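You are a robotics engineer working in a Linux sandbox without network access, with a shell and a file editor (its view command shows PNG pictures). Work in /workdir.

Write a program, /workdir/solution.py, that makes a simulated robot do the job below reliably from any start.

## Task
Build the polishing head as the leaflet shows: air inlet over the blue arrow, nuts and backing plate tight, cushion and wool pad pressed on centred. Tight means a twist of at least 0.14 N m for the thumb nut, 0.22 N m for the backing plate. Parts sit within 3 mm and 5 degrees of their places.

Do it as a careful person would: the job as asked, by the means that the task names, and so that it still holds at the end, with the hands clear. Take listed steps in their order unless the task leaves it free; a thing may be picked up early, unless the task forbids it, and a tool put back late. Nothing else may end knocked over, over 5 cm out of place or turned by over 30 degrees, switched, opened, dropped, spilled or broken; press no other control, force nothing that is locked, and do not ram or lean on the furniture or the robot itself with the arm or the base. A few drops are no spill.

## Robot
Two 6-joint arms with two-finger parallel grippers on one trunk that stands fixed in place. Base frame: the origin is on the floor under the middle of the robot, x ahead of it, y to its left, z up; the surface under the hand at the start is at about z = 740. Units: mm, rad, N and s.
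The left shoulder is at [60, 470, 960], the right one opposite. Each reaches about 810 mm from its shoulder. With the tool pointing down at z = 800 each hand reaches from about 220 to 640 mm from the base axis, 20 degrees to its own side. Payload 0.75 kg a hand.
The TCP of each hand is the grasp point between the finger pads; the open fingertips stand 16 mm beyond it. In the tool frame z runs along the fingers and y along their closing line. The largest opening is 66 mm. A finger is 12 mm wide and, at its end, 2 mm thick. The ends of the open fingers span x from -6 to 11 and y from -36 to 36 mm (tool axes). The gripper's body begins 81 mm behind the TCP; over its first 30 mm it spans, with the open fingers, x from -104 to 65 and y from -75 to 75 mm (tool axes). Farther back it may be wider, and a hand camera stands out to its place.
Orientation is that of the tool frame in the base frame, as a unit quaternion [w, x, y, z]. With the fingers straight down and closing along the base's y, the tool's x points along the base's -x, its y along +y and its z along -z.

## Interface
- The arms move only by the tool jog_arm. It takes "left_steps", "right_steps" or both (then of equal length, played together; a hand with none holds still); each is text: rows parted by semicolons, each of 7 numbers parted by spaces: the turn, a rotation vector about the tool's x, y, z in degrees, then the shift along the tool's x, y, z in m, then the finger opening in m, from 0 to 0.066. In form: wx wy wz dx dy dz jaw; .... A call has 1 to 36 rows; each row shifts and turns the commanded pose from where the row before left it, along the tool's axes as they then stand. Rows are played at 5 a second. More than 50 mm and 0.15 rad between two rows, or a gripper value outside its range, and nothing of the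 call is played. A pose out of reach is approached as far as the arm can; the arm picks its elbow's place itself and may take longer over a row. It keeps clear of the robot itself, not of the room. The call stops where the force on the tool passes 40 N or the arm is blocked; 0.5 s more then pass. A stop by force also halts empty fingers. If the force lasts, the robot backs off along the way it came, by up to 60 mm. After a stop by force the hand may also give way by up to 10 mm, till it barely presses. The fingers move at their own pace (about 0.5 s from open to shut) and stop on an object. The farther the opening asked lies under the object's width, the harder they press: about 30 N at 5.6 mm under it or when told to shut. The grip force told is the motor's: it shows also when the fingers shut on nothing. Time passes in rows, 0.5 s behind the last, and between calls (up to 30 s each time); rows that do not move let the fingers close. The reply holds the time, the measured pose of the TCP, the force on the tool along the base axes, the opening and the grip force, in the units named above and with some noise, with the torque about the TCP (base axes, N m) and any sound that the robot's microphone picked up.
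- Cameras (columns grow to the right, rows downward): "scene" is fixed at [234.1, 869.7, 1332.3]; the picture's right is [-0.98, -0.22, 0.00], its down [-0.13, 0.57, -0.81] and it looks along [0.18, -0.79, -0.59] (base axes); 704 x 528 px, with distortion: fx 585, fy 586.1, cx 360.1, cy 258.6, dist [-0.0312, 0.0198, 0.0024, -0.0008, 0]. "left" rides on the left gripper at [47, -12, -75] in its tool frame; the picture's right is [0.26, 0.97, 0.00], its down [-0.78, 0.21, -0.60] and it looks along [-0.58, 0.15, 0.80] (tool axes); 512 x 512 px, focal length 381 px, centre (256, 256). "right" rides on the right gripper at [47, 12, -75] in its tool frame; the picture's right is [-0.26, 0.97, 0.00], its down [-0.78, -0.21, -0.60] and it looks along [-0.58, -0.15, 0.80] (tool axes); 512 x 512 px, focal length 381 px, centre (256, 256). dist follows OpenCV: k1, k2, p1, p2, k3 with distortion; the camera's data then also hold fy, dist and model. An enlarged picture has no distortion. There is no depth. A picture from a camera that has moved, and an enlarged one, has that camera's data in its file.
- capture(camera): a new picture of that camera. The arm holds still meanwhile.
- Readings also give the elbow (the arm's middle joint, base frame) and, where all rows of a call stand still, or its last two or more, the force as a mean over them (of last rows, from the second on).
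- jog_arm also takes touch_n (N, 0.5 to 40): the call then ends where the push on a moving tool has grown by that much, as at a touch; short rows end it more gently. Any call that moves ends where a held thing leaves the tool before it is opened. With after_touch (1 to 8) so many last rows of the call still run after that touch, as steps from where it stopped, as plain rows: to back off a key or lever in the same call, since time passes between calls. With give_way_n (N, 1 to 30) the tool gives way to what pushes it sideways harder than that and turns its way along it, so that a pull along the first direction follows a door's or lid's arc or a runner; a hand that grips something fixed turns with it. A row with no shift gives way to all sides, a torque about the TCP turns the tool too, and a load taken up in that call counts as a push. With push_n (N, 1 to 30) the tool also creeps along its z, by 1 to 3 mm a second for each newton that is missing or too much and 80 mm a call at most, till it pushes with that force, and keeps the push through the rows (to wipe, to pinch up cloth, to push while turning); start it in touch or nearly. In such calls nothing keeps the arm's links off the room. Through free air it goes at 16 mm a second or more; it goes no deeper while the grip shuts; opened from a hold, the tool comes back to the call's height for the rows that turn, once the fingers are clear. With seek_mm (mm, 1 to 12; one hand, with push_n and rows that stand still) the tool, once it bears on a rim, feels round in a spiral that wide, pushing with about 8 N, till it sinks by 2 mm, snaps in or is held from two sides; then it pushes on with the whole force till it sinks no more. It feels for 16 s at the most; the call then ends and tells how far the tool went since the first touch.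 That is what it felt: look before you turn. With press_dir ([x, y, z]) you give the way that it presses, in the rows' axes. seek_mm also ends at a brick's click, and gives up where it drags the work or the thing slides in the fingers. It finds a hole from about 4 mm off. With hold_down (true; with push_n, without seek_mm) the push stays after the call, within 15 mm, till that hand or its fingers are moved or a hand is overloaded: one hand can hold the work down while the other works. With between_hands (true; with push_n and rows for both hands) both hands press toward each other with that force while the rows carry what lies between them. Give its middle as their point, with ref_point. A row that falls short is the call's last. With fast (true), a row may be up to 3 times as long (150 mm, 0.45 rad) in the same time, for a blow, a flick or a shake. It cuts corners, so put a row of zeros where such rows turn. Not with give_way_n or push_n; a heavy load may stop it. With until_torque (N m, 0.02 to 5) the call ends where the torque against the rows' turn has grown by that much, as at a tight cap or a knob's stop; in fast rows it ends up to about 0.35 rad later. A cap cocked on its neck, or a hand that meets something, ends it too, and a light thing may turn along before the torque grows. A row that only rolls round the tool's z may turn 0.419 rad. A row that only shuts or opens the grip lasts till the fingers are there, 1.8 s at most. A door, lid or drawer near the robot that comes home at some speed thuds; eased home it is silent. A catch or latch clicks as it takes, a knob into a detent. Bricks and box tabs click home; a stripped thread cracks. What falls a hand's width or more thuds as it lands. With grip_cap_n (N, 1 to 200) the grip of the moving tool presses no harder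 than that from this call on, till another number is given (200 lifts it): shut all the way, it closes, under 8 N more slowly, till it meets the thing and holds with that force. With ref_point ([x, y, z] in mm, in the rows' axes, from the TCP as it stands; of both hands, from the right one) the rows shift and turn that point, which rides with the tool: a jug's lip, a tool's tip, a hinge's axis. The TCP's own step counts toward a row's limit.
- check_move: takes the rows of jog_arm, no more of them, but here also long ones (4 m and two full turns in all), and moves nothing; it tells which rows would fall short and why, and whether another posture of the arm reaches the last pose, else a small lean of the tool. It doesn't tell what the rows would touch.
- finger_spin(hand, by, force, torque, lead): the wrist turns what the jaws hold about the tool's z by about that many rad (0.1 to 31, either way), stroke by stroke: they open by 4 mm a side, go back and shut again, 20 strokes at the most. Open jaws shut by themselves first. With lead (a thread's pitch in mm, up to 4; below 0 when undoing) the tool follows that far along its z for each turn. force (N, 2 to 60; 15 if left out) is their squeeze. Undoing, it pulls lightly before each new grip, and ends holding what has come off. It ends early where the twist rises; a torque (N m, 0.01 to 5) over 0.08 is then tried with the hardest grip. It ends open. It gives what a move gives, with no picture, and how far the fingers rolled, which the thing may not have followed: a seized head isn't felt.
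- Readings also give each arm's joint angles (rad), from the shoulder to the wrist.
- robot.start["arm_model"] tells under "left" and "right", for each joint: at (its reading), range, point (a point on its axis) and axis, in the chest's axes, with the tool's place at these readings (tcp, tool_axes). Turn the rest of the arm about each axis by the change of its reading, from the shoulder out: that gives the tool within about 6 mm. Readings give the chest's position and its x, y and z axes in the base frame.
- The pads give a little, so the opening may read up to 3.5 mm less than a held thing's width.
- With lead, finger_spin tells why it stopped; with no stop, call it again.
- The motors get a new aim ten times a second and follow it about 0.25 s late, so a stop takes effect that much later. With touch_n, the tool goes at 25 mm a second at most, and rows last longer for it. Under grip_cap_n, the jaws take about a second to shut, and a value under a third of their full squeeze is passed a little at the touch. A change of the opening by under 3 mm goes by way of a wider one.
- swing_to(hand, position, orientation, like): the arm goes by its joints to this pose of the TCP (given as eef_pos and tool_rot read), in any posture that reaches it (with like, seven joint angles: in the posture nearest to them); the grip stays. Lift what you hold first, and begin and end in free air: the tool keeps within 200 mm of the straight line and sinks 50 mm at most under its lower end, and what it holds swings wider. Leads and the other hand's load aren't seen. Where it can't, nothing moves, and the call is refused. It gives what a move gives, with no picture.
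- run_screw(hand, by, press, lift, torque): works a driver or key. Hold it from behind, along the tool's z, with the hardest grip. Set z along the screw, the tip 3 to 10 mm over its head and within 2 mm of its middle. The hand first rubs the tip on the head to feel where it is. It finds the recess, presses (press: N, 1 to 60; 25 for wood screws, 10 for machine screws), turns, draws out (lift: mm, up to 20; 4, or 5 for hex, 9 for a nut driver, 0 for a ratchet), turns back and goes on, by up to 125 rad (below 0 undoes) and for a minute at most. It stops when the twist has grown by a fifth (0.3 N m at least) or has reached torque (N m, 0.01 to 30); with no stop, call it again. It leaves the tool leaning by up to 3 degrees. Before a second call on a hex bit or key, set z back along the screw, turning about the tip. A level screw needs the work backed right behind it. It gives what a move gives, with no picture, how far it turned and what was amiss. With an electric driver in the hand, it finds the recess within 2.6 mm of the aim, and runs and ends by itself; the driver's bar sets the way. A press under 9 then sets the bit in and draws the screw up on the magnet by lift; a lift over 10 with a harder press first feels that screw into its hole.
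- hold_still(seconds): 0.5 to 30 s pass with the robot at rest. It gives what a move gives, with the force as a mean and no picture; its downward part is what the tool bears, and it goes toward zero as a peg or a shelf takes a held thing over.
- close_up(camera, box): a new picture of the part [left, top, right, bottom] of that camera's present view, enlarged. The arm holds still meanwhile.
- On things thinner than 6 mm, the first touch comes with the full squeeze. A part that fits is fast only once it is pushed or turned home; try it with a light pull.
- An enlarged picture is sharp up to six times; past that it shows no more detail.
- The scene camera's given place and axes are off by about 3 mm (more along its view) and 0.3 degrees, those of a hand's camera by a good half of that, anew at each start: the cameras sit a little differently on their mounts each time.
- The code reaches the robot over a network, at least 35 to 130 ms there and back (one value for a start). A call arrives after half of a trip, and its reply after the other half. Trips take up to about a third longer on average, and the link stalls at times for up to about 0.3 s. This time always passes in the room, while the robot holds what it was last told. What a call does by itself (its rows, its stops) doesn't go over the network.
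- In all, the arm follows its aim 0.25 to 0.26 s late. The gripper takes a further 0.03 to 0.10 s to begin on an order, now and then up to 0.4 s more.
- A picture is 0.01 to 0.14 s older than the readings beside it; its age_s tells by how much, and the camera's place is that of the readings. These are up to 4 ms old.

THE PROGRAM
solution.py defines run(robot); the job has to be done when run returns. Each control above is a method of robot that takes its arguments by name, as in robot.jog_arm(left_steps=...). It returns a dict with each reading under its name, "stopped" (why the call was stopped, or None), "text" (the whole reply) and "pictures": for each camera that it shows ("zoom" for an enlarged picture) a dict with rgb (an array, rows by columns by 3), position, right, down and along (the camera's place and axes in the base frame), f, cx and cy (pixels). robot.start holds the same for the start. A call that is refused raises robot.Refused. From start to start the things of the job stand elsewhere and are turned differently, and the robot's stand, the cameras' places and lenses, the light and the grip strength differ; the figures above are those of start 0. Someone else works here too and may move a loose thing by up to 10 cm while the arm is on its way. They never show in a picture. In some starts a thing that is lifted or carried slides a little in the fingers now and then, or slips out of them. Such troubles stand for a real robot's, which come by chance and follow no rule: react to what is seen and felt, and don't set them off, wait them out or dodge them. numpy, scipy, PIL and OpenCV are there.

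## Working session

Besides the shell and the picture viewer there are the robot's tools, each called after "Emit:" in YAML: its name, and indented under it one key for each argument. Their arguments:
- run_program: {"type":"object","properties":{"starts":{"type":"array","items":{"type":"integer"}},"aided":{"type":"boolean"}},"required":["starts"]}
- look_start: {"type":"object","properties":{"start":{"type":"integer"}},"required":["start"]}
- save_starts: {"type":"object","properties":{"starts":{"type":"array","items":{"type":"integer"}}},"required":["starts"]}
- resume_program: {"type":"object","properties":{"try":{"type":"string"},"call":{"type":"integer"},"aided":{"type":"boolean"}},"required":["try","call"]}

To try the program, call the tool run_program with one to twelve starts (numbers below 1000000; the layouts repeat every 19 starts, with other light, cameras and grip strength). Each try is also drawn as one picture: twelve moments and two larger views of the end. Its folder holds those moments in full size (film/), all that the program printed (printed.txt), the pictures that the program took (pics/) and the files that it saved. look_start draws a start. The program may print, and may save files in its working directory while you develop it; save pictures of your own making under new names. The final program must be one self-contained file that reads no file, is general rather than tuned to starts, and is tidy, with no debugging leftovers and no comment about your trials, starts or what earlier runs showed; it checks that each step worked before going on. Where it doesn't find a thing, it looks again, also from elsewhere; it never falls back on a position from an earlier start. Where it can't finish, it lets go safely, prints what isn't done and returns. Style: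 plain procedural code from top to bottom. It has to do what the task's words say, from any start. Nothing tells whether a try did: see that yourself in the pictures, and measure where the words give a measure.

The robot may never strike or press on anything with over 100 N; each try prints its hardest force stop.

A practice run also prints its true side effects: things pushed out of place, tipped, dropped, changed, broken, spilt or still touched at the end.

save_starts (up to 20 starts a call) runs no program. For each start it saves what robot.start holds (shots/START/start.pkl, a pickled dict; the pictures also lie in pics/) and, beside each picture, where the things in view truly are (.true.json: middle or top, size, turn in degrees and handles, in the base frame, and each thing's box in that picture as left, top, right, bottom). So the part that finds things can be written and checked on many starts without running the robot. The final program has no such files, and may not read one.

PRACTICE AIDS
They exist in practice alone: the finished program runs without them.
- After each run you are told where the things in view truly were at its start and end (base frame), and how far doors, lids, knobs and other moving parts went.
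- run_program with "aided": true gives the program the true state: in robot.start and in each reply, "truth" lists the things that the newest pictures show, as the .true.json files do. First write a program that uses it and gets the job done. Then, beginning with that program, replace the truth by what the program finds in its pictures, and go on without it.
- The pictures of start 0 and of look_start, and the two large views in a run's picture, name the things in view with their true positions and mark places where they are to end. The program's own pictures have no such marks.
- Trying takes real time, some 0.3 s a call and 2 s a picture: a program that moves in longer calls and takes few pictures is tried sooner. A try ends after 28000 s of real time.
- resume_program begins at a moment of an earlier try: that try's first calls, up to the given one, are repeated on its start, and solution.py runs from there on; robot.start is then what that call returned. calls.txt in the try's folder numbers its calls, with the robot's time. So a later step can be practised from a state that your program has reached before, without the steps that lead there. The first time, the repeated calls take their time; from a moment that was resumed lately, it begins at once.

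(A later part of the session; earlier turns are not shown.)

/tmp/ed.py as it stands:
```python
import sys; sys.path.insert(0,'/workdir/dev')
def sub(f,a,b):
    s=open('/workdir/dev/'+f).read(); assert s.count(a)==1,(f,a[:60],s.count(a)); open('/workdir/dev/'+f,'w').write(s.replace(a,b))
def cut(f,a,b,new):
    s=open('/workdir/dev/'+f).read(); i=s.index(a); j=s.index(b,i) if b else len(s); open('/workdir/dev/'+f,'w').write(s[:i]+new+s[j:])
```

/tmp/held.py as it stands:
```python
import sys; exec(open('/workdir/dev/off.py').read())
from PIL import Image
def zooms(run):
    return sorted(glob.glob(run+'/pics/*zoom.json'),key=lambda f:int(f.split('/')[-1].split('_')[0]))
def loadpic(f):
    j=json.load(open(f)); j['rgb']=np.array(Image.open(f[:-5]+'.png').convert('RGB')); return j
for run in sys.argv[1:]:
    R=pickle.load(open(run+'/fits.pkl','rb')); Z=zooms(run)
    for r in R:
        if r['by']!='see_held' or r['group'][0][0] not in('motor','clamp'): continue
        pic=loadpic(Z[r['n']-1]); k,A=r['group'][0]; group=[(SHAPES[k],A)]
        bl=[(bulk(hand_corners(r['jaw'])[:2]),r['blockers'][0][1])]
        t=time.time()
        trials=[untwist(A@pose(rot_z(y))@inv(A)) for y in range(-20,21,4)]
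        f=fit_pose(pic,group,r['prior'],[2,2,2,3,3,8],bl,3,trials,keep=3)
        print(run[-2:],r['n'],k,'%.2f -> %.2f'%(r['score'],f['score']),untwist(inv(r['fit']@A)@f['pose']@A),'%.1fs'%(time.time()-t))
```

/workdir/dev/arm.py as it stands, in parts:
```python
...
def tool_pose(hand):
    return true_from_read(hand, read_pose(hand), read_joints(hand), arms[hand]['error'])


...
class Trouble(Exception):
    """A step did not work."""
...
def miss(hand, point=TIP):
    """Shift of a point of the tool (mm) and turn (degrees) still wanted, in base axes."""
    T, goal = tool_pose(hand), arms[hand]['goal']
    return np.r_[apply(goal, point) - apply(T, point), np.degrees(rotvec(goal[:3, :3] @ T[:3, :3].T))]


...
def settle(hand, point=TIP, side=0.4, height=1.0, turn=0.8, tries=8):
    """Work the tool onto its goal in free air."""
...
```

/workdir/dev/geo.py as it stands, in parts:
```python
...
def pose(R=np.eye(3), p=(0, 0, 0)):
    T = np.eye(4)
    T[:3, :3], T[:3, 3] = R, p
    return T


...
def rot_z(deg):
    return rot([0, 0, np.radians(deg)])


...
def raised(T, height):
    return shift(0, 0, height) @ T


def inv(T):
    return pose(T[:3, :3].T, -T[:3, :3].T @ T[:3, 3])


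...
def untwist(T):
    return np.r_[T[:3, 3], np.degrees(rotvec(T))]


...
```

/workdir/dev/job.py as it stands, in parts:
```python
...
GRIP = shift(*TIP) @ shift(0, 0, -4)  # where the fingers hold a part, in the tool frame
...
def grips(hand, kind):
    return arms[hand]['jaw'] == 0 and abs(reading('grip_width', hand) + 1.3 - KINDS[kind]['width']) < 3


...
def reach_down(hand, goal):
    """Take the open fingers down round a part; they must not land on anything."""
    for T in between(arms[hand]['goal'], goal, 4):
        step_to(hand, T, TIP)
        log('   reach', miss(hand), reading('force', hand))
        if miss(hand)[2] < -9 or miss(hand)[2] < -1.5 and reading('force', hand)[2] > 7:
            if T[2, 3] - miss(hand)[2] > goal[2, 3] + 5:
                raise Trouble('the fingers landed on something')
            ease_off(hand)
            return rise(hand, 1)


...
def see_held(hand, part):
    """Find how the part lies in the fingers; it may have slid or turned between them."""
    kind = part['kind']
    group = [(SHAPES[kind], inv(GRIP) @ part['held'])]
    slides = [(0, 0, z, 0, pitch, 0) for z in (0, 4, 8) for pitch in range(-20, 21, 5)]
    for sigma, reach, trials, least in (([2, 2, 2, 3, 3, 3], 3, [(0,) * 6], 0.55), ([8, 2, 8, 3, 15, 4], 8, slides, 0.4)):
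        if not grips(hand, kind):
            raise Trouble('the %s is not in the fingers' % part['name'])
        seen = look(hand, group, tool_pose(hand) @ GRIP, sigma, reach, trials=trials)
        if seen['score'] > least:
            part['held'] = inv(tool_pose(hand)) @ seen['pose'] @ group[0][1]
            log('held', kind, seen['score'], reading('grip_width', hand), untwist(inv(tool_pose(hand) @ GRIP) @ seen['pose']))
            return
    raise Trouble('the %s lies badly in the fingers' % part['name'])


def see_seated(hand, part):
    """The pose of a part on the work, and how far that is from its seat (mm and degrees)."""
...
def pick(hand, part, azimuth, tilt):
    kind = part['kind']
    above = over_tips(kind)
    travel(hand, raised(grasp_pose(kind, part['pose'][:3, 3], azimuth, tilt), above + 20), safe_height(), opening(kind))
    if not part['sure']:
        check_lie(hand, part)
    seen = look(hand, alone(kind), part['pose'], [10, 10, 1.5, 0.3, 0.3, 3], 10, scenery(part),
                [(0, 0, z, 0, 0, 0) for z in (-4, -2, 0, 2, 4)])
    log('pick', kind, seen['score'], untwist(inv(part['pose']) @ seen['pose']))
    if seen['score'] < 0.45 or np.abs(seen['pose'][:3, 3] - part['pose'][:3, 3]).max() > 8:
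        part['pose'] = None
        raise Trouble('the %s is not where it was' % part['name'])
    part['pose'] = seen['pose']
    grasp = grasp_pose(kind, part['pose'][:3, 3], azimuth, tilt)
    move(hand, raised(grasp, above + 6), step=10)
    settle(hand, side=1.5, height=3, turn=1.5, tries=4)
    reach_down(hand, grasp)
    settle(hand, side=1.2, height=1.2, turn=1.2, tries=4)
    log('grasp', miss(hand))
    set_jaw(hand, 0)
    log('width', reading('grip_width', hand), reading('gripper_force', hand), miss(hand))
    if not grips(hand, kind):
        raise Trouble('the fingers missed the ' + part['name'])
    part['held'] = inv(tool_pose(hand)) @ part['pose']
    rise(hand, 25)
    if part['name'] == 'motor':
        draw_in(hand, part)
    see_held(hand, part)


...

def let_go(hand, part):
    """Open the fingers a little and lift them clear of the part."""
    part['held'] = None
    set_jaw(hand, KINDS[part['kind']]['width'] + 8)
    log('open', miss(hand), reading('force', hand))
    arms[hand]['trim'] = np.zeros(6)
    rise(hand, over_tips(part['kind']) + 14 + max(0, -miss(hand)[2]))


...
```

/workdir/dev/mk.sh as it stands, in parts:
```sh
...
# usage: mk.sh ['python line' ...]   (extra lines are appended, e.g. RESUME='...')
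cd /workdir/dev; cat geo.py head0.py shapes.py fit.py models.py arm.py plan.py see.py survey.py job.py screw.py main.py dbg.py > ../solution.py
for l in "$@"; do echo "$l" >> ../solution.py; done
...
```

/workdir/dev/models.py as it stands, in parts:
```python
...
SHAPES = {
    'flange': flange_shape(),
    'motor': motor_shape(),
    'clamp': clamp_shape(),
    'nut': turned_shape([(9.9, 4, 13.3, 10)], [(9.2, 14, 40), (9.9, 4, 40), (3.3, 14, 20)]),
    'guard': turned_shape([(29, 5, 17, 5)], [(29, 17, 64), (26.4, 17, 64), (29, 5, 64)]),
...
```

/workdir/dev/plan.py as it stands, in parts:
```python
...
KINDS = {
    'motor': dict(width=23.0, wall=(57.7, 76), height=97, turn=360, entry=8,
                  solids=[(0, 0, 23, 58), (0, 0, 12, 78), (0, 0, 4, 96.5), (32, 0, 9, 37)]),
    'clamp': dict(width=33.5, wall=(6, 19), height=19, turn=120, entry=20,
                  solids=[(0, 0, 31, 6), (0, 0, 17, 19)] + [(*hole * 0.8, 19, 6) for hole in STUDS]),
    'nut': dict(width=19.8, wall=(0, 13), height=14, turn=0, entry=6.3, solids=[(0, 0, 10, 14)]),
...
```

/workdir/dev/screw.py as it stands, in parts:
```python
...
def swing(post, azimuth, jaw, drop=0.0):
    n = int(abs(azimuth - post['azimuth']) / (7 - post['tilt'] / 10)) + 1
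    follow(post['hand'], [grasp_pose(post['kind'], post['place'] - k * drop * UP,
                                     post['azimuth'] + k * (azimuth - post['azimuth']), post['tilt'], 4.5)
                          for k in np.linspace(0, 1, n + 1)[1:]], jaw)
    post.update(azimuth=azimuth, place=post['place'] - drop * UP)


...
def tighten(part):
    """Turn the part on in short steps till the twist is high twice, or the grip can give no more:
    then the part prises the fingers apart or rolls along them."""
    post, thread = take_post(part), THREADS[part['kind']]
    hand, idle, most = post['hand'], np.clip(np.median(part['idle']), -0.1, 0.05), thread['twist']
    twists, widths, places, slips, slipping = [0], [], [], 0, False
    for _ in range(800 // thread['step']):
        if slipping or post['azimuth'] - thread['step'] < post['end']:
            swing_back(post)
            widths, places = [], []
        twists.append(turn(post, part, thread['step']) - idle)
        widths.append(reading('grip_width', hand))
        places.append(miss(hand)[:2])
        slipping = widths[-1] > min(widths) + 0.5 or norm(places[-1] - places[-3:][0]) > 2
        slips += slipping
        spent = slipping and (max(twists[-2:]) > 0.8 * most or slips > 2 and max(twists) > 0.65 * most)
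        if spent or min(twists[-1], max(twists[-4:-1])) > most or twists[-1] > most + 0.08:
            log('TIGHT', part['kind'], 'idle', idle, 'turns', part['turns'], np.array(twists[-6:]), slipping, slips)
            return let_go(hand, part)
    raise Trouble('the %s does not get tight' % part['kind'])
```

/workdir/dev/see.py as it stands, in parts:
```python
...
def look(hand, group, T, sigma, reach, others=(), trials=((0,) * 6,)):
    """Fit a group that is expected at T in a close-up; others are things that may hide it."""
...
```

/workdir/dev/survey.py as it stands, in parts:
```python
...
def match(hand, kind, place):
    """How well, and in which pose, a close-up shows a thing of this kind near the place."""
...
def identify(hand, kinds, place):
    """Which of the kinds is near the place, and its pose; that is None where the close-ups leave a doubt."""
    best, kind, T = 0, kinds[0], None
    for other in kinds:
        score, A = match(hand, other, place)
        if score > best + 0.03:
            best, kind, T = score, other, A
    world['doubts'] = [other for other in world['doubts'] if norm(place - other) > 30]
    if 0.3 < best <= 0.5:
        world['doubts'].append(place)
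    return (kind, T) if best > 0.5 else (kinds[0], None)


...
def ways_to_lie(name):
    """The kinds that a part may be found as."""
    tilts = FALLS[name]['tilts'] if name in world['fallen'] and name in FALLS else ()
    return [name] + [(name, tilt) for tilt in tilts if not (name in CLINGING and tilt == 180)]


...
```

```bash
cd /workdir; sed -n 503,522p runs/051_start83/log.txt | cut -c1-200; sed -n 1,1000p runs/051_start81/log.txt | awk '$1>463 && $1<900' | grep -v "fit\|reach" | cut -c1-170 | awk 'NR<8 || NR%6==0'
```

```text
909 seated nut 0.56 [ 0.02 -1.03 -3.27  0.75  0.47 -0.  ] [([471.0, 86.0, 822.0], 119.0, 180)]
909 STEP 15 run a nut down calls 692 cpu 42
909 POST nut left 16 268 380
     fit 118 call 695 0.59 n174 [ 0.14 -0.03  0.09 -0.25  0.04 -0.12]
     fit 119 call 697 0.87 n101 [-0.14 -0.13 -0.55  0.1  -0.01 -0.  ]
916 seated nut 0.87 [-0.14 -0.13 -0.55  0.1  -0.01 -0.  ] [([530.0, 120.0, 828.0], 26.0, 0)]
917    reach [-0.77  0.2  -9.51  0.92  0.71 -0.11] [-0.7, 0.9, 1.3]
917 TROUBLE the fingers landed on something
920 POST nut left 16 268 380
     fit 120 call 703 0.59 n176 [ 0.25 -0.17  0.06 -0.32  0.03 -0.09]
     fit 121 call 705 0.87 n101 [-0.18 -0.1  -0.7   0.08 -0.09 -0.  ]
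925 seated nut 0.87 [-0.18 -0.1  -0.7   0.08 -0.09 -0.  ] [([530.0, 120.0, 828.0], 26.0, 0)]
926    reach [-1.47  0.35 -8.4   0.7   0.66 -0.13] [-1.3, 1.0, 1.3]
927    reach [-0.27  0.9  -6.24  0.47  0.5   0.03] [0.1, -0.8, 1.7]
928    reach [ 0.73  0.04 -2.31  0.25  0.22  0.31] [-3.7, 4.1, 0.3]
929    reach [ 1.38 -1.53  1.53 -0.46 -0.28  0.19] [-5.3, 5.0, 0.2]
930    reach [ 0.77 -0.89  0.14 -0.34 -0.15 -0.03] [-5.4, 4.5, 0.8]
930    reach [-1.95  1.95 -2.14  0.31  0.81 -0.2 ] [1.5, -0.7, 1.5]
936   turn 0.31 268 w 18.5 T 0.02 [-0.87  1.56 -3.52  0.35  0.32 -0.18] [-8.8, 5.8, 3.5] [([531.0, 119.0, 828.0], -92.0, 0)]
951   turn 0.62 268 w 18.2 T -0.0 [-0.83 -0.39 -3.98  0.12  0.19 -0.48] [-6.6, 3.8, 2.5] [([531.0, 120.0, 827.0], 159.0, 0)]
480 seated nut 0.89 [-0.54  0.45  0.74  0.24 -0.13 -0.  ] [([531.0, 21.0, 828.0], 2.0, 0)]
489   turn 0.1 264 w 18.5 T 0.02 [-0.42  0.05 -2.09  0.25  0.14 -0.5 ] [-8.2, 6.4, 3.9] [([531.0, 20.0, 828.0], -32.0, 0)]
497   turn 0.2 264 w 18.5 T -0.13 [-0.13  1.2  -2.64  0.49  0.31 -0.22] [-5.6, 2.7, 3.5] [([530.0, 20.0, 828.0], -63.0, 0)]
505   turn 0.3 264 w 18.2 T -0.01 [-0.24  0.89 -3.28  0.48  0.2  -0.53] [-5.9, 4.1, 2.7] [([530.0, 19.0, 828.0], -97.0, 0)]
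514   turn 0.4 264 w 18.4 T 0.06 [-0.45  0.18 -3.08  0.48  0.15 -0.68] [-6.6, 4.3, 3.5] [([531.0, 19.0, 827.0], -132.0, 0)]
522   turn 0.5 264 w 18.1 T -0.01 [-0.78  0.01 -2.97  0.4   0.03 -0.29] [-10.1, 6.9, 5.4] [([531.0, 19.0, 827.0], -167.0, 0)]
531   turn 0.6 264 w 18.0 T 0.03 [-0.7  -0.22 -2.86  0.32  0.06 -0.47] [-10.8, 7.5, 5.5] [([531.0, 19.0, 827.0], 157.0, 0)]
573   turn 1.1 264 w 18.3 T 0.09 [-0.67  0.21 -2.67  0.46 -0.16 -0.57] [-8.9, 5.9, 4.3] [([531.0, 19.0, 827.0], -21.0, 0)]
618   turn 1.7 264 w 18.1 T -0.03 [ 0.09 -0.34  0.36  0.19 -0.45 -0.72] [-7.9, 5.1, 2.6] [([530.0, 21.0, 826.0], 123.0, 0)]
665   turn 2.3 264 w 18.2 T -0.05 [ 0.35  0.97  0.35  0.31 -0.1  -0.42] [-6.4, 4.0, 2.6] [([530.0, 21.0, 826.0], -93.0, 0)]
709   turn 2.9 264 w 18.3 T 0.05 [ 0.32  0.23  0.35  0.27 -0.28 -0.96] [-5.1, 1.9, 1.1] [([530.0, 21.0, 825.0], 52.0, 0)]
753   turn 3.5 264 w 18.3 T 0.06 [ 0.43  0.51  0.06  0.13 -0.27 -0.95] [-5.5, 3.2, 2.3] [([530.0, 21.0, 824.0], -163.0, 0)]
799   turn 4.1 264 w 18.5 T 0.05 [ 0.36  0.45 -0.34  0.23 -0.17 -0.39] [-8.0, 5.1, 3.5] [([530.0, 21.0, 824.0], -21.0, 0)]
843   turn 4.7 264 w 18.3 T 0.01 [ 0.4   0.93 -0.46  0.35 -0.26 -1.14] [-5.1, 1.8, 1.8] [([530.0, 21.0, 823.0], 124.0, 0)]
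887   turn 5.3 264 w 18.3 T 0.04 [ 0.34  0.41  0.16  0.19 -0.41 -1.08] [-4.8, 2.1, 0.8] [([530.0, 21.0, 823.0], -92.0, 0)]
```

```bash
cd /workdir; cat > /tmp/e1.py <<'E'
exec(open('/tmp/ed.py').read())
sub('survey.py','''        score, A = match(hand, other, place)
        if score > best + 0.03:''','''        score, A = match(hand, other, place)
        score += 0.1 * (other[-1] == 180)  # a part on its head shows most edges of an upright one too
        if score > best + 0.03:''')
sub('job.py','''    kind = part['kind']
    group = [(SHAPES[kind], inv(GRIP) @ part['held'])]
    slides = [(0, 0, z, 0, pitch, 0) for z in (0, 4, 8) for pitch in range(-20, 21, 5)]
    for sigma, reach, trials, least in (([2, 2, 2, 3, 3, 3], 3, [(0,) * 6], 0.55), ([8, 2, 8, 3, 15, 4], 8, slides, 0.4)):
        if not grips(hand, kind):
            raise Trouble('the %s is not in the fingers' % part['name'])
        seen = look(hand, group, tool_pose(hand) @ GRIP, sigma, reach, trials=trials)
        if seen['score'] > least:
            part['held'] = inv(tool_pose(hand)) @ seen['pose'] @ group[0][1]
''','''    kind, A = part['kind'], inv(GRIP) @ part['held']
    turns = [untwist(A @ pose(rot_z(yaw)) @ inv(A)) for yaw in (range(-20, 21, 4) if KINDS[kind]['turn'] else [0])]
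    slides = [(0, 0, z, 0, pitch, 0) for z in (0, 4, 8) for pitch in range(-20, 21, 5)]
    for sigma, reach, trials, least in (([2, 2, 2, 3, 3, 6], 3, turns, 0.55), ([8, 2, 8, 3, 15, 6], 8, turns + slides, 0.4)):
        if not grips(hand, kind):
            raise Trouble('the %s is not in the fingers' % part['name'])
        seen = look(hand, [(SHAPES[kind], A)], tool_pose(hand) @ GRIP, sigma, reach, trials=trials)
        if seen['score'] > least:
            part['held'] = inv(tool_pose(hand)) @ seen['pose'] @ A
''')
sub('job.py','''    let_go(hand, part)
    part['pose'] = None
    part['pose'], error = see_seated(hand, part)
''','''    let_go(hand, part)
    if rest < -5 and (kind, 180) in ways_to_lie(kind):
        part.update(kind=(kind, 180), pose=raised(W @ part['seat'], rest + 2))
        raise Trouble('the %s went on too far, so it is upside down' % kind)
    part['pose'] = None
    part['pose'], error = see_seated(hand, part)
''')
sub('job.py','''    """Take the open fingers down round a part; they must not land on anything."""
''','''    """Take the open fingers down round a part; they must not land on anything."""
    settle(hand, side=1.5, height=3, turn=1.5, tries=4)
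''')
sub('job.py','''    settle(hand, side=1.5, height=3, turn=1.5, tries=4)
    reach_down(hand, grasp)''','''    reach_down(hand, grasp)''')
sub('screw.py','''            return let_go(hand, part)
    raise Trouble('the %s does not get tight' % part['kind'])''','''            swing(post, post['azimuth'] - 0.8 * min(miss(hand)[5], 0), 0)  # let the wrist unwind
            return let_go(hand, part)
    raise Trouble('the %s does not get tight' % part['kind'])''')
E
python3 /tmp/e1.py; cd dev; ./mk.sh "$(cat x5.py)"; sed -i 's/,keep=3//; s/\[2,2,2,3,3,8\]/[2,2,2,3,3,6]/' /tmp/held.py; cd ..; python3 /tmp/held.py runs/051_start77 | head -8
```

```text
77 34 motor 0.78 -> 0.78 [-0.   -0.   -0.01  0.    0.    0.01] 0.2s
77 35 motor 0.76 -> 0.76 [ 0.  0. -0.  0. -0.  0.] 0.1s
77 37 motor 0.76 -> 0.75 [-0.   -0.01 -0.    0.    0.    0.02] 0.2s
77 39 motor 0.65 -> 0.74 [ 0.14  0.38 -0.23  0.41 -0.14  4.45] 0.1s
77 41 motor 0.65 -> 0.78 [ 0.06  0.17 -0.06  0.16 -0.05  6.41] 0.2s
77 43 motor 0.64 -> 0.77 [ 0.04  0.19 -0.08  0.18 -0.04  6.34] 0.2s
77 45 motor 0.62 -> 0.75 [ 0.15  0.45 -0.13  0.41 -0.15  7.93] 0.2s
77 62 motor 0.80 -> 0.80 [ 0.    0.   -0.    0.   -0.   -0.01] 0.2s
```

Emit:
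run_program:
  starts: [60,61,62,63,64,65,66,67,68,69,70,71]
  aided: true

```text
start 60: the program ran to its end; ended at 796 s after 665 calls; force stops 0; side effects: none; picture: runs/052_start60/film.png
truly, at the start (base frame, mm): air motor middle [626.0, 87.0, 788.0], turned 156.0 degrees; clamp flange middle [377.0, 371.0, 749.0], turned 93.0 degrees; splash guard middle [741.0, 380.0, 748.0], turned 34.0 degrees; thumb nut middle [456.0, -220.0, 747.0], turned 58.0 degrees; thumb nut middle [391.0, 292.0, 747.0], turned -108.0 degrees; thumb nut middle [298.0, -46.0, 747.0], turned -2.0 degrees; backing plate middle [608.0, 282.0, 755.0], turned 94.0 degrees; foam cushion middle [522.0, -67.0, 746.0], turned -112.0 degrees; small wool pad middle [538.0, -182.0, 749.0], turned 85.0 degrees; mounting flange middle [490.0, 120.0, 786.0], turned -90.0 degrees
truly, at the end (base frame, mm): air motor middle [381.0, -110.0, 788.0], turned 164.0 degrees; clamp flange middle [377.0, 371.0, 749.0], turned 93.0 degrees; splash guard middle [342.0, 82.0, 748.0], turned -86.0 degrees; thumb nut middle [456.0, -220.0, 747.0], turned 58.0 degrees; thumb nut middle [318.0, 228.0, 747.0], turned -124.0 degrees; thumb nut middle [298.0, -46.0, 747.0], turned -2.0 degrees; backing plate middle [405.0, -232.0, 755.0], turned 158.0 degrees; foam cushion middle [522.0, -67.0, 746.0], turned -112.0 degrees; small wool pad middle [538.0, -182.0, 749.0], turned 85.0 degrees
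Setback: the nut is not where it was
Setback: the nut does not lie as it seemed to
Setback: the plate is not where it was
Gave up, as dev stop. Not done: put on the motor, put on the clamp, put on the nut, run a nut down, tighten a nut, put on the guard, put on the plate, run the plate down, tighten the plate, press on the cushion, press on the pad.

start 61: the program ran to its end; ended at 1124 s after 891 calls; force stops 0; side effects: none; picture: runs/052_start61/film.png
truly, at the start (base frame, mm): air motor middle [346.0, 194.0, 788.0], turned 13.0 degrees; clamp flange middle [421.0, 434.0, 749.0], turned -58.0 degrees; splash guard middle [611.0, 218.0, 748.0], turned -133.0 degrees; thumb nut middle [381.0, 115.0, 747.0], turned -173.0 degrees; thumb nut middle [567.0, 81.0, 747.0], turned -134.0 degrees; thumb nut middle [431.0, -15.0, 747.0], turned -107.0 degrees; backing plate middle [545.0, 339.0, 755.0], turned -9.0 degrees; foam cushion middle [573.0, 3.0, 746.0], turned 57.0 degrees; small wool pad middle [472.0, -115.0, 749.0], turned 2.0 degrees; mounting flange middle [490.0, 170.0, 786.0], turned -90.0 degrees; leaflet middle [774.0, 162.0, 873.0], turned -91.0 degrees
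truly, at the end (base frame, mm): air motor middle [314.0, -66.0, 788.0], turned -43.0 degrees; clamp flange middle [421.0, 434.0, 749.0], turned -58.0 degrees; splash guard middle [420.0, -270.0, 748.0], turned -153.0 degrees; thumb nut middle [381.0, 115.0, 747.0], turned -173.0 degrees; thumb nut middle [567.0, 81.0, 747.0], turned -134.0 degrees; thumb nut middle [431.0, -15.0, 747.0], turned -107.0 degrees; backing plate middle [326.0, -216.0, 755.0], turned 58.0 degrees; foam cushion middle [573.0, 3.0, 746.0], turned 57.0 degrees; small wool pad middle [472.0, -115.0, 749.0], turned 2.0 degrees; test amplifier middle [555.0, -885.0, 790.0], turned -90.0 degrees
Setback: the nut is not where it was
Setback: the nut does not lie as it seemed to
Setback: the guard is not where it was
Gave up, as dev stop. Not done: put on the motor, put on the clamp, put on the nut, run a nut down, tighten a nut, put on the guard, put on the plate, run the plate down, tighten the plate, press on the cushion, press on the pad.

start 62: the program ran to its end; ended at 908 s after 725 calls; force stops 0; side effects: none; picture: runs/052_start62/film.png
truly, at the start (base frame, mm): air motor middle [300.0, 241.0, 788.0], turned 54.0 degrees; clamp flange middle [313.0, 72.0, 749.0], turned -138.0 degrees; splash guard middle [457.0, 356.0, 748.0], turned -54.0 degrees; thumb nut middle [522.0, -140.0, 747.0], turned 135.0 degrees; thumb nut middle [568.0, -79.0, 747.0], turned 174.0 degrees; thumb nut middle [528.0, -93.0, 747.0], turned 30.0 degrees; backing plate middle [590.0, -204.0, 755.0], turned 122.0 degrees; foam cushion middle [480.0, -454.0, 746.0], turned -87.0 degrees; small wool pad middle [380.0, -105.0, 749.0], turned 113.0 degrees; mounting flange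 middle [490.0, 20.0, 786.0], turned -90.0 degrees
truly, at the end (base frame, mm): splash guard middle [457.0, 356.0, 748.0], turned -54.0 degrees; foam cushion middle [480.0, -454.0, 746.0], turned -87.0 degrees; small wool pad middle [380.0, -105.0, 749.0], turned 113.0 degrees
Setback: the nut is not where it was
Setback: the nut does not lie as it seemed to
Setback: the guard is not where it was
Setback: the guard does not lie as it seemed to
Gave up, as dev stop. Not done: put on the motor, put on the clamp, put on the nut, run a nut down, tighten a nut, put on the guard, put on the plate, run the plate down, tighten the plate, press on the cushion, press on the pad.

start 63: the program ran to its end; ended at 704 s after 520 calls; force stops 0; side effects: none; picture: runs/052_start63/film.png
truly, at the start (base frame, mm): air motor middle [602.0, 255.0, 788.0], turned -121.0 degrees; clamp flange middle [454.0, 395.0, 749.0], turned -85.0 degrees; splash guard middle [338.0, 227.0, 748.0], turned 103.0 degrees; thumb nut middle [455.0, -68.0, 747.0], turned 22.0 degrees; thumb nut middle [344.0, 52.0, 747.0], turned -140.0 degrees; thumb nut middle [379.0, -137.0, 747.0], turned 65.0 degrees; backing plate middle [540.0, -252.0, 755.0], turned 19.0 degrees; foam cushion middle [613.0, 9.0, 746.0], turned -7.0 degrees; small wool pad middle [518.0, -167.0, 749.0], turned -76.0 degrees; mounting flange middle [490.0, 120.0, 786.0], turned -90.0 degrees
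truly, at the end (base frame, mm): air motor middle [408.0, -155.0, 788.0], turned -135.0 degrees; clamp flange middle [454.0, 395.0, 749.0], turned -85.0 degrees; splash guard middle [338.0, 227.0, 748.0], turned 103.0 degrees; thumb nut middle [455.0, -68.0, 747.0], turned 22.0 degrees; thumb nut middle [344.0, 52.0, 747.0], turned -140.0 degrees; thumb nut middle [385.0, -230.0, 747.0], turned -95.0 degrees; backing plate middle [540.0, -252.0, 755.0], turned 19.0 degrees; foam cushion middle [613.0, 9.0, 746.0], turned -7.0 degrees; small wool pad middle [518.0, -167.0, 749.0], turned -76.0 degrees
Setback: the nut is not where it was
Setback: the nut does not lie as it seemed to
Setback: the guard is not where it was
Setback: the guard does not lie as it seemed to
Setback: the plate is not where it was
Setback: the plate does not lie as it seemed to
Setback: the motor does not lie as it seemed to
Gave up, as dev stop. Not done: put on the motor, put on the clamp, put on the nut, run a nut down, tighten a nut, put on the guard, put on the plate, run the plate down, tighten the plate, press on the cushion, press on the pad.

start 64: the program ran to its end; ended at 1011 s after 840 calls; force stops 0; side effects: none; picture: runs/052_start64/film.png
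truly, at the start (base frame, mm): air motor middle [440.0, 247.0, 788.0], turned 129.0 degrees; clamp flange middle [457.0, 417.0, 749.0], turned 75.0 degrees; splash guard middle [578.0, 407.0, 748.0], turned 177.0 degrees; thumb nut middle [310.0, 237.0, 747.0], turned 85.0 degrees; thumb nut middle [522.0, -54.0, 747.0], turned -7.0 degrees; thumb nut middle [588.0, -19.0, 747.0], turned 50.0 degrees; backing plate middle [401.0, -34.0, 755.0], turned -35.0 degrees; foam cushion middle [618.0, 55.0, 746.0], turned 177.0 degrees; small wool pad middle [567.0, -179.0, 749.0], turned 89.0 degrees; mounting flange middle [490.0, 120.0, 786.0], turned -90.0 degrees
truly, at the end (base frame, mm): air motor middle [323.0, 58.0, 788.0], turned 40.0 degrees; clamp flange middle [457.0, 417.0, 749.0], turned 75.0 degrees; splash guard middle [292.0, 212.0, 748.0], turned 138.0 degrees; thumb nut middle [437.0, -239.0, 747.0], turned -66.0 degrees; thumb nut middle [522.0, -54.0, 747.0], turned -7.0 degrees; thumb nut middle [588.0, -19.0, 747.0], turned 50.0 degrees; backing plate middle [368.0, -154.0, 755.0], turned -21.0 degrees; foam cushion middle [618.0, 55.0, 746.0], turned 177.0 degrees; small wool pad middle [567.0, -179.0, 749.0], turned 89.0 degrees
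Setback: the nut is not where it was
Setback: the guard does not lie as it seemed to
Gave up, as dev stop. Not done: put on the motor, put on the clamp, put on the nut, run a nut down, tighten a nut, put on the guard, put on the plate, run the plate down, tighten the plate, press on the cushion, press on the pad.

start 65: the program ran to its end; ended at 1588 s after 1358 calls; force stops 0; side effects: none; picture: runs/052_start65/film.png
truly, at the start (base frame, mm): air motor middle [590.0, -59.0, 788.0], turned 145.0 degrees; clamp flange middle [663.0, 388.0, 749.0], turned -121.0 degrees; splash guard middle [345.0, 72.0, 748.0], turned 84.0 degrees; thumb nut middle [484.0, -111.0, 747.0], turned -125.0 degrees; thumb nut middle [493.0, -180.0, 747.0], turned 84.0 degrees; thumb nut middle [628.0, -203.0, 747.0], turned -68.0 degrees; backing plate middle [534.0, 209.0, 755.0], turned 155.0 degrees; foam cushion middle [405.0, -37.0, 746.0], turned -15.0 degrees; small wool pad middle [303.0, -102.0, 749.0], turned 108.0 degrees; mounting flange middle [490.0, 70.0, 786.0], turned -90.0 degrees; leaflet middle [772.0, -23.0, 873.0], turned -94.0 degrees
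truly, at the end (base frame, mm): air motor middle [263.0, -76.0, 761.0], turned -22.0 degrees; clamp flange middle [663.0, 388.0, 749.0], turned -121.0 degrees; splash guard middle [373.0, 246.0, 748.0], turned 113.0 degrees; thumb nut middle [484.0, -111.0, 747.0], turned -125.0 degrees; thumb nut middle [493.0, -180.0, 747.0], turned 84.0 degrees; thumb nut middle [628.0, -203.0, 747.0], turned -68.0 degrees; backing plate middle [435.0, -246.0, 755.0], turned 144.0 degrees; foam cushion middle [405.0, -37.0, 746.0], turned -15.0 degrees; small wool pad middle [315.0, -145.0, 749.0], turned 76.0 degrees
Setback: the nut is not where it was
Setback: the nut does not lie as it seemed to
Setback: the guard is not where it was
Setback: the plate is not where it was
Setback: a pose was out of the left arm's reach
Setback: a pose was out of the left arm's reach
Setback: a pose was out of the left arm's reach
Setback: a pose was out of the left arm's reach
Gave up, as dev stop. Not done: put on the motor, put on the clamp, put on the nut, run a nut down, tighten a nut, put on the guard, put on the plate, run the plate down, tighten the plate, press on the cushion, press on the pad.

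start 66: the program ran to its end; ended at 682 s after 577 calls; force stops 0; side effects: none; picture: runs/052_start66/film.png
truly, at the start (base frame, mm): air motor middle [415.0, 348.0, 788.0], turned 6.0 degrees; clamp flange middle [609.0, 176.0, 749.0], turned -176.0 degrees; splash guard middle [525.0, 309.0, 748.0], turned -98.0 degrees; thumb nut middle [608.0, 76.0, 747.0], turned 101.0 degrees; thumb nut middle [397.0, -28.0, 747.0], turned -63.0 degrees; thumb nut middle [507.0, 241.0, 747.0], turned -43.0 degrees; backing plate middle [475.0, -18.0, 755.0], turned -83.0 degrees; foam cushion middle [615.0, -127.0, 746.0], turned -58.0 degrees; small wool pad middle [505.0, -224.0, 749.0], turned -53.0 degrees; mounting flange middle [490.0, 120.0, 786.0], turned -90.0 degrees
truly, at the end (base frame, mm): air motor middle [456.0, 354.0, 788.0], turned 77.0 degrees; clamp flange middle [609.0, 176.0, 749.0], turned -176.0 degrees; splash guard middle [525.0, 309.0, 748.0], turned -98.0 degrees; thumb nut middle [608.0, 76.0, 747.0], turned 101.0 degrees; thumb nut middle [397.0, -28.0, 747.0], turned -63.0 degrees; thumb nut middle [416.0, 129.0, 750.0], turned 166.0 degrees; backing plate middle [370.0, -160.0, 755.0], turned -122.0 degrees; foam cushion middle [615.0, -127.0, 746.0], turned -58.0 degrees; small wool pad middle [505.0, -224.0, 749.0], turned -53.0 degrees
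Setback: the fingers landed on something
Setback: the fingers landed on something
Setback: the fingers landed on something
Setback: the fingers landed on something
Setback: the guard is not where it was
Setback: the guard does not lie as it seemed to
Gave up, as dev stop. Not done: put on the motor, put on the clamp, put on the nut, run a nut down, tighten a nut, put on the guard, put on the plate, run the plate down, tighten the plate, press on the cushion, press on the pad.

start 67: the program ran to its end; ended at 713 s after 543 calls; force stops 0; side effects: none; picture: runs/052_start67/film.png
truly, at the start (base frame, mm): air motor middle [342.0, 68.0, 788.0], turned -136.0 degrees; clamp flange middle [544.0, 322.0, 749.0], turned 176.0 degrees; splash guard middle [430.0, 280.0, 748.0], turned 116.0 degrees; thumb nut middle [512.0, -84.0, 747.0], turned 8.0 degrees; thumb nut middle [562.0, 205.0, 747.0], turned -48.0 degrees; thumb nut middle [380.0, -189.0, 747.0], turned -68.0 degrees; backing plate middle [514.0, 4.0, 755.0], turned 75.0 degrees; foam cushion middle [506.0, -230.0, 746.0], turned -116.0 degrees; small wool pad middle [440.0, -102.0, 749.0], turned -165.0 degrees; mounting flange middle [490.0, 120.0, 786.0], turned -90.0 degrees; leaflet middle [780.0, 204.0, 873.0], turned -82.0 degrees
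truly, at the end (base frame, mm): air motor middle [318.0, 3.0, 788.0], turned -118.0 degrees; clamp flange middle [544.0, 322.0, 749.0], turned 176.0 degrees; splash guard middle [303.0, 206.0, 748.0], turned 96.0 degrees; thumb nut middle [512.0, -84.0, 747.0], turned 8.0 degrees; thumb nut middle [380.0, -189.0, 747.0], turned -68.0 degrees; backing plate middle [561.0, -38.0, 755.0], turned 73.0 degrees; foam cushion middle [506.0, -230.0, 746.0], turned -116.0 degrees; small wool pad middle [440.0, -102.0, 749.0], turned -165.0 degrees
Setback: the fingers missed the plate
Setback: the plate is not where it was
Gave up, as dev stop. Not done: put on the motor, put on the clamp, put on the nut, run a nut down, tighten a nut, put on the guard, put on the plate, run the plate down, tighten the plate, press on the cushion, press on the pad.

start 68: the program ran to its end; ended at 810 s after 675 calls; force stops 0; side effects: none; picture: runs/052_start68/film.png
truly, at the start (base frame, mm): air motor middle [361.0, 54.0, 788.0], turned 17.0 degrees; clamp flange middle [605.0, 258.0, 749.0], turned 160.0 degrees; splash guard middle [342.0, 224.0, 748.0], turned -47.0 degrees; thumb nut middle [538.0, -64.0, 747.0], turned 84.0 degrees; thumb nut middle [556.0, 167.0, 747.0], turned -83.0 degrees; thumb nut middle [590.0, 74.0, 747.0], turned -61.0 degrees; backing plate middle [618.0, 141.0, 755.0], turned 146.0 degrees; foam cushion middle [430.0, -125.0, 746.0], turned 175.0 degrees; small wool pad middle [561.0, -181.0, 749.0], turned 26.0 degrees; mounting flange middle [490.0, 70.0, 786.0], turned -90.0 degrees
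truly, at the end (base frame, mm): air motor middle [316.0, -229.0, 788.0], turned -159.0 degrees; clamp flange middle [605.0, 258.0, 749.0], turned 160.0 degrees; splash guard middle [334.0, 264.0, 748.0], turned -50.0 degrees; thumb nut middle [438.0, -243.0, 747.0], turned -142.0 degrees; thumb nut middle [556.0, 167.0, 747.0], turned -83.0 degrees; thumb nut middle [590.0, 74.0, 747.0], turned -61.0 degrees; backing plate middle [618.0, 141.0, 755.0], turned 146.0 degrees; foam cushion middle [430.0, -125.0, 746.0], turned 175.0 degrees; small wool pad middle [561.0, -181.0, 749.0], turned 26.0 degrees
Setback: the guard does not lie as it seemed to
Setback: the plate is not where it was
Setback: the plate does not lie as it seemed to
Gave up, as dev stop. Not done: put on the motor, put on the clamp, put on the nut, run a nut down, tighten a nut, put on the guard, put on the plate, run the plate down, tighten the plate, press on the cushion, press on the pad.

start 69: the program ran to its end; ended at 1438 s after 1195 calls; force stops 0; side effects: none; picture: runs/052_start69/film.png
truly, at the start (base frame, mm): air motor middle [333.0, 81.0, 788.0], turned -42.0 degrees; clamp flange middle [666.0, 339.0, 749.0], turned -150.0 degrees; splash guard middle [355.0, 404.0, 748.0], turned -145.0 degrees; thumb nut middle [363.0, 5.0, 747.0], turned 129.0 degrees; thumb nut middle [440.0, -97.0, 747.0], turned 71.0 degrees; thumb nut middle [405.0, -178.0, 747.0], turned 74.0 degrees; backing plate middle [504.0, 213.0, 755.0], turned 168.0 degrees; foam cushion middle [629.0, 105.0, 746.0], turned 160.0 degrees; small wool pad middle [562.0, -169.0, 749.0], turned -99.0 degrees; mounting flange middle [490.0, 70.0, 786.0], turned -90.0 degrees
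truly, at the end (base frame, mm): air motor middle [217.0, 107.0, 761.0], turned -2.0 degrees; clamp flange middle [666.0, 339.0, 749.0], turned -150.0 degrees; splash guard middle [388.0, 233.0, 748.0], turned -175.0 degrees; thumb nut middle [363.0, 5.0, 747.0], turned 129.0 degrees; thumb nut middle [443.0, -239.0, 747.0], turned 97.0 degrees; thumb nut middle [392.0, -183.0, 750.0], turned 106.0 degrees; backing plate middle [442.0, -117.0, 755.0], turned 91.0 degrees; foam cushion middle [629.0, 105.0, 746.0], turned 160.0 degrees; small wool pad middle [562.0, -169.0, 749.0], turned -99.0 degrees
Setback: the plate is not where it was
Setback: a pose was out of the right arm's reach
Setback: a pose was out of the right arm's reach
Setback: a pose was out of the right arm's reach
Setback: a pose was out of the right arm's reach
Gave up, as dev stop. Not done: put on the motor, put on the clamp, put on the nut, run a nut down, tighten a nut, put on the guard, put on the plate, run the plate down, tighten the plate, press on the cushion, press on the pad.

start 70: the program ran to its end; ended at 619 s after 462 calls; force stops 0; side effects: none; picture: runs/052_start70/film.png
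truly, at the start (base frame, mm): air motor middle [425.0, 283.0, 788.0], turned 91.0 degrees; clamp flange middle [549.0, 404.0, 749.0], turned -23.0 degrees; splash guard middle [553.0, 254.0, 748.0], turned -134.0 degrees; thumb nut middle [658.0, -145.0, 747.0], turned -26.0 degrees; thumb nut middle [385.0, -157.0, 747.0], turned -148.0 degrees; thumb nut middle [514.0, -246.0, 747.0], turned 1.0 degrees; backing plate middle [454.0, 202.0, 755.0], turned 159.0 degrees; foam cushion middle [519.0, -126.0, 746.0], turned 70.0 degrees; small wool pad middle [515.0, -384.0, 749.0], turned 8.0 degrees; mounting flange middle [490.0, 20.0, 786.0], turned -90.0 degrees
truly, at the end (base frame, mm): air motor middle [197.0, 204.0, 761.0], turned -161.0 degrees; clamp flange middle [549.0, 404.0, 749.0], turned -23.0 degrees; splash guard middle [327.0, -11.0, 748.0], turned -176.0 degrees; thumb nut middle [658.0, -145.0, 747.0], turned -26.0 degrees; thumb nut middle [385.0, -157.0, 747.0], turned -148.0 degrees; thumb nut middle [514.0, -246.0, 747.0], turned 1.0 degrees; backing plate middle [454.0, 202.0, 755.0], turned 159.0 degrees; foam cushion middle [519.0, -126.0, 746.0], turned 70.0 degrees; small wool pad middle [515.0, -384.0, 749.0], turned 8.0 degrees
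Setback: the nut is not where it was
Setback: the nut does not lie as it seemed to
Setback: the plate is not where it was
Setback: the plate does not lie as it seemed to
Setback: a pose was out of the left arm's reach
Setback: a pose was out of the left arm's reach
Setback: a pose was out of the left arm's reach
Setback: a pose was out of the left arm's reach
While backing off: a pose was out of the left arm's reach
While backing off: a pose was out of the left arm's reach
While backing off: a pose was out of the left arm's reach
While backing off: a pose was out of the left arm's reach
Gave up, as dev stop. Not done: put on the motor, put on the clamp, put on the nut, run a nut down, tighten a nut, put on the guard, put on the plate, run the plate down, tighten the plate, press on the cushion, press on the pad.

start 71: the program ran to its end; ended at 795 s after 634 calls; force stops 0; side effects: none; picture: runs/052_start71/film.png
truly, at the start (base frame, mm): air motor middle [355.0, 127.0, 788.0], turned 169.0 degrees; clamp flange middle [427.0, 315.0, 749.0], turned -34.0 degrees; splash guard middle [593.0, 197.0, 748.0], turned 115.0 degrees; thumb nut middle [380.0, -31.0, 747.0], turned -80.0 degrees; thumb nut middle [570.0, -93.0, 747.0], turned 14.0 degrees; thumb nut middle [573.0, -39.0, 747.0], turned 148.0 degrees; backing plate middle [551.0, -184.0, 755.0], turned 60.0 degrees; foam cushion middle [448.0, -328.0, 746.0], turned 177.0 degrees; small wool pad middle [612.0, -284.0, 749.0], turned 167.0 degrees; mounting flange middle [490.0, 70.0, 786.0], turned -90.0 degrees
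truly, at the end (base frame, mm): air motor middle [311.0, 66.0, 788.0], turned -118.0 degrees; clamp flange middle [427.0, 315.0, 749.0], turned -34.0 degrees; splash guard middle [322.0, 243.0, 748.0], turned 25.0 degrees; thumb nut middle [380.0, -31.0, 747.0], turned -80.0 degrees; thumb nut middle [570.0, -93.0, 747.0], turned 14.0 degrees; thumb nut middle [406.0, -88.0, 747.0], turned 29.0 degrees; backing plate middle [551.0, -184.0, 755.0], turned 60.0 degrees; foam cushion middle [448.0, -328.0, 746.0], turned 177.0 degrees; small wool pad middle [612.0, -284.0, 749.0], turned 167.0 degrees
Setback: the plate is not where it was
Setback: the plate does not lie as it seemed to
Gave up, as dev stop. Not done: put on the motor, put on the clamp, put on the nut, run a nut down, tighten a nut, put on the guard, put on the plate, run the plate down, tighten the plate, press on the cushion, press on the pad.
```

```bash
cd /workdir; for s in 60 61 62 63 64 65 66 67 68 69 70 71; do echo "== $s: $(grep -h "RESULT" runs/052_start$s/log.txt | cut -d' ' -f3- | cut -c1-150 | tr '\n' '|')"; done; grep -h " LIE " runs/052_start*/log.txt | cut -d' ' -f3- | sed 's/\[\([0-9.]*, [-0-9.]*\), \([0-9.]*\)\]/z\2/' | sort | uniq -c
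```

```text
== 60: trouble nut the nut does not lie as it seemed to|upright guard [([342.0, 82.0, 748.0], 0)]|upright plate [([405.0, -232.0, 755.0], 0)]|upright motor [([381.0, -110.0, 788.0], 0)]|
== 61: trouble nut the nut does not lie as it seemed to|upright guard [([420.0, -270.0, 748.0], 0)]|upright plate [([307.0, -192.0, 755.0], 0)]|upright motor [([314.0, -66.0, 788.0], 0)]|
== 62: trouble nut the nut does not lie as it seemed to|trouble guard the guard does not lie as it seemed to|upright plate [([480.0, -209.0, 755.0], 0)]|upright motor [([378.0, 251.0, 788.0], 0)]|
== 63: trouble nut the nut does not lie as it seemed to|trouble guard the guard does not lie as it seemed to|trouble plate the plate does not lie as it seemed to|upright motor [([408.0, -155.0, 788.0], 0)]|
== 64: upright nut [([437.0, -239.0, 747.0], 0), ([522.0, -54.0, 747.0], 0), ([588.0, -19.0, 747.0], 0)]|upright guard [([292.0, 212.0, 748.0], 0)]|upright plate [([368.0, -154.0, 755.0], 0)]|upright motor [([323.0, 58.0, 788.0], 0)]|
== 65: trouble nut the nut does not lie as it seemed to|upright guard [([373.0, 246.0, 748.0], 0)]|upright plate [([435.0, -246.0, 755.0], 0)]|trouble motor a pose was out of the left arm's reach|
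== 66: trouble nut the fingers landed on something|trouble guard the guard does not lie as it seemed to|upright plate [([370.0, -160.0, 755.0], 0)]|upright motor [([456.0, 354.0, 788.0], 0)]|
== 67: lost nut|upright guard [([303.0, 206.0, 748.0], 0)]|trouble plate the plate is not where it was|upright motor [([318.0, 3.0, 788.0], 0)]|
== 68: upright nut [([438.0, -243.0, 747.0], 0), ([556.0, 167.0, 747.0], 0), ([590.0, 74.0, 747.0], 0)]|upright guard [([334.0, 264.0, 748.0], 0)]|trouble plate the plate does not lie as it seemed to|upright motor [([316.0, -229.0, 788.0], 0)]|
== 69: upright nut [([363.0, 5.0, 747.0], 0), ([443.0, -239.0, 747.0], 0), ([405.0, -178.0, 747.0], 0)]|upright guard [([388.0, 233.0, 748.0], 0)]|upright plate [([442.0, -117.0, 755.0], 0)]|trouble motor a pose was out of the right arm's reach|
== 70: trouble nut the nut does not lie as it seemed to|upright guard [([327.0, -11.0, 748.0], 0)]|trouble plate the plate does not lie as it seemed to|trouble motor a pose was out of the left arm's reach|
== 71: upright nut [([380.0, -31.0, 747.0], 0), ([570.0, -93.0, 747.0], 0), ([406.0, -88.0, 747.0], 0)]|upright guard [([322.0, 243.0, 748.0], 0)]|trouble plate the plate does not lie as it seemed to|upright motor [([311.0, 66.0, 788.0], 0)]|
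      5 ('guard', 180) guard [(z748.0, 0)]
     10 ('motor', 90) ('motor', 90) [(z761.0, 90)]
      3 ('motor', 90) ('motor', 90) [(z771.0, 90)]
      1 ('motor', 90) motor [(z771.0, 90)]
      6 ('nut', 180) nut [(z747.0, 0)]
      5 ('nut', 90) ('nut', 90) [(z750.0, 90)]
      9 ('plate', 180) ('plate', 180) [(z755.0, 180)]
      4 ('plate', 180) plate [(z755.0, 0)]
      2 ('plate', 51) ('plate', 51) [(z758.0, 50)]
      2 ('plate', 51) ('plate', 51) [(z758.0, 52)]
      1 ('plate', 90) ('plate', 90) [(z765.0, 90)]
     11 guard guard [(z748.0, 0)]
      9 motor motor [(z788.0, 0)]
      5 nut nut [(z747.0, 0)]
     10 plate plate [(z755.0, 0)]
```

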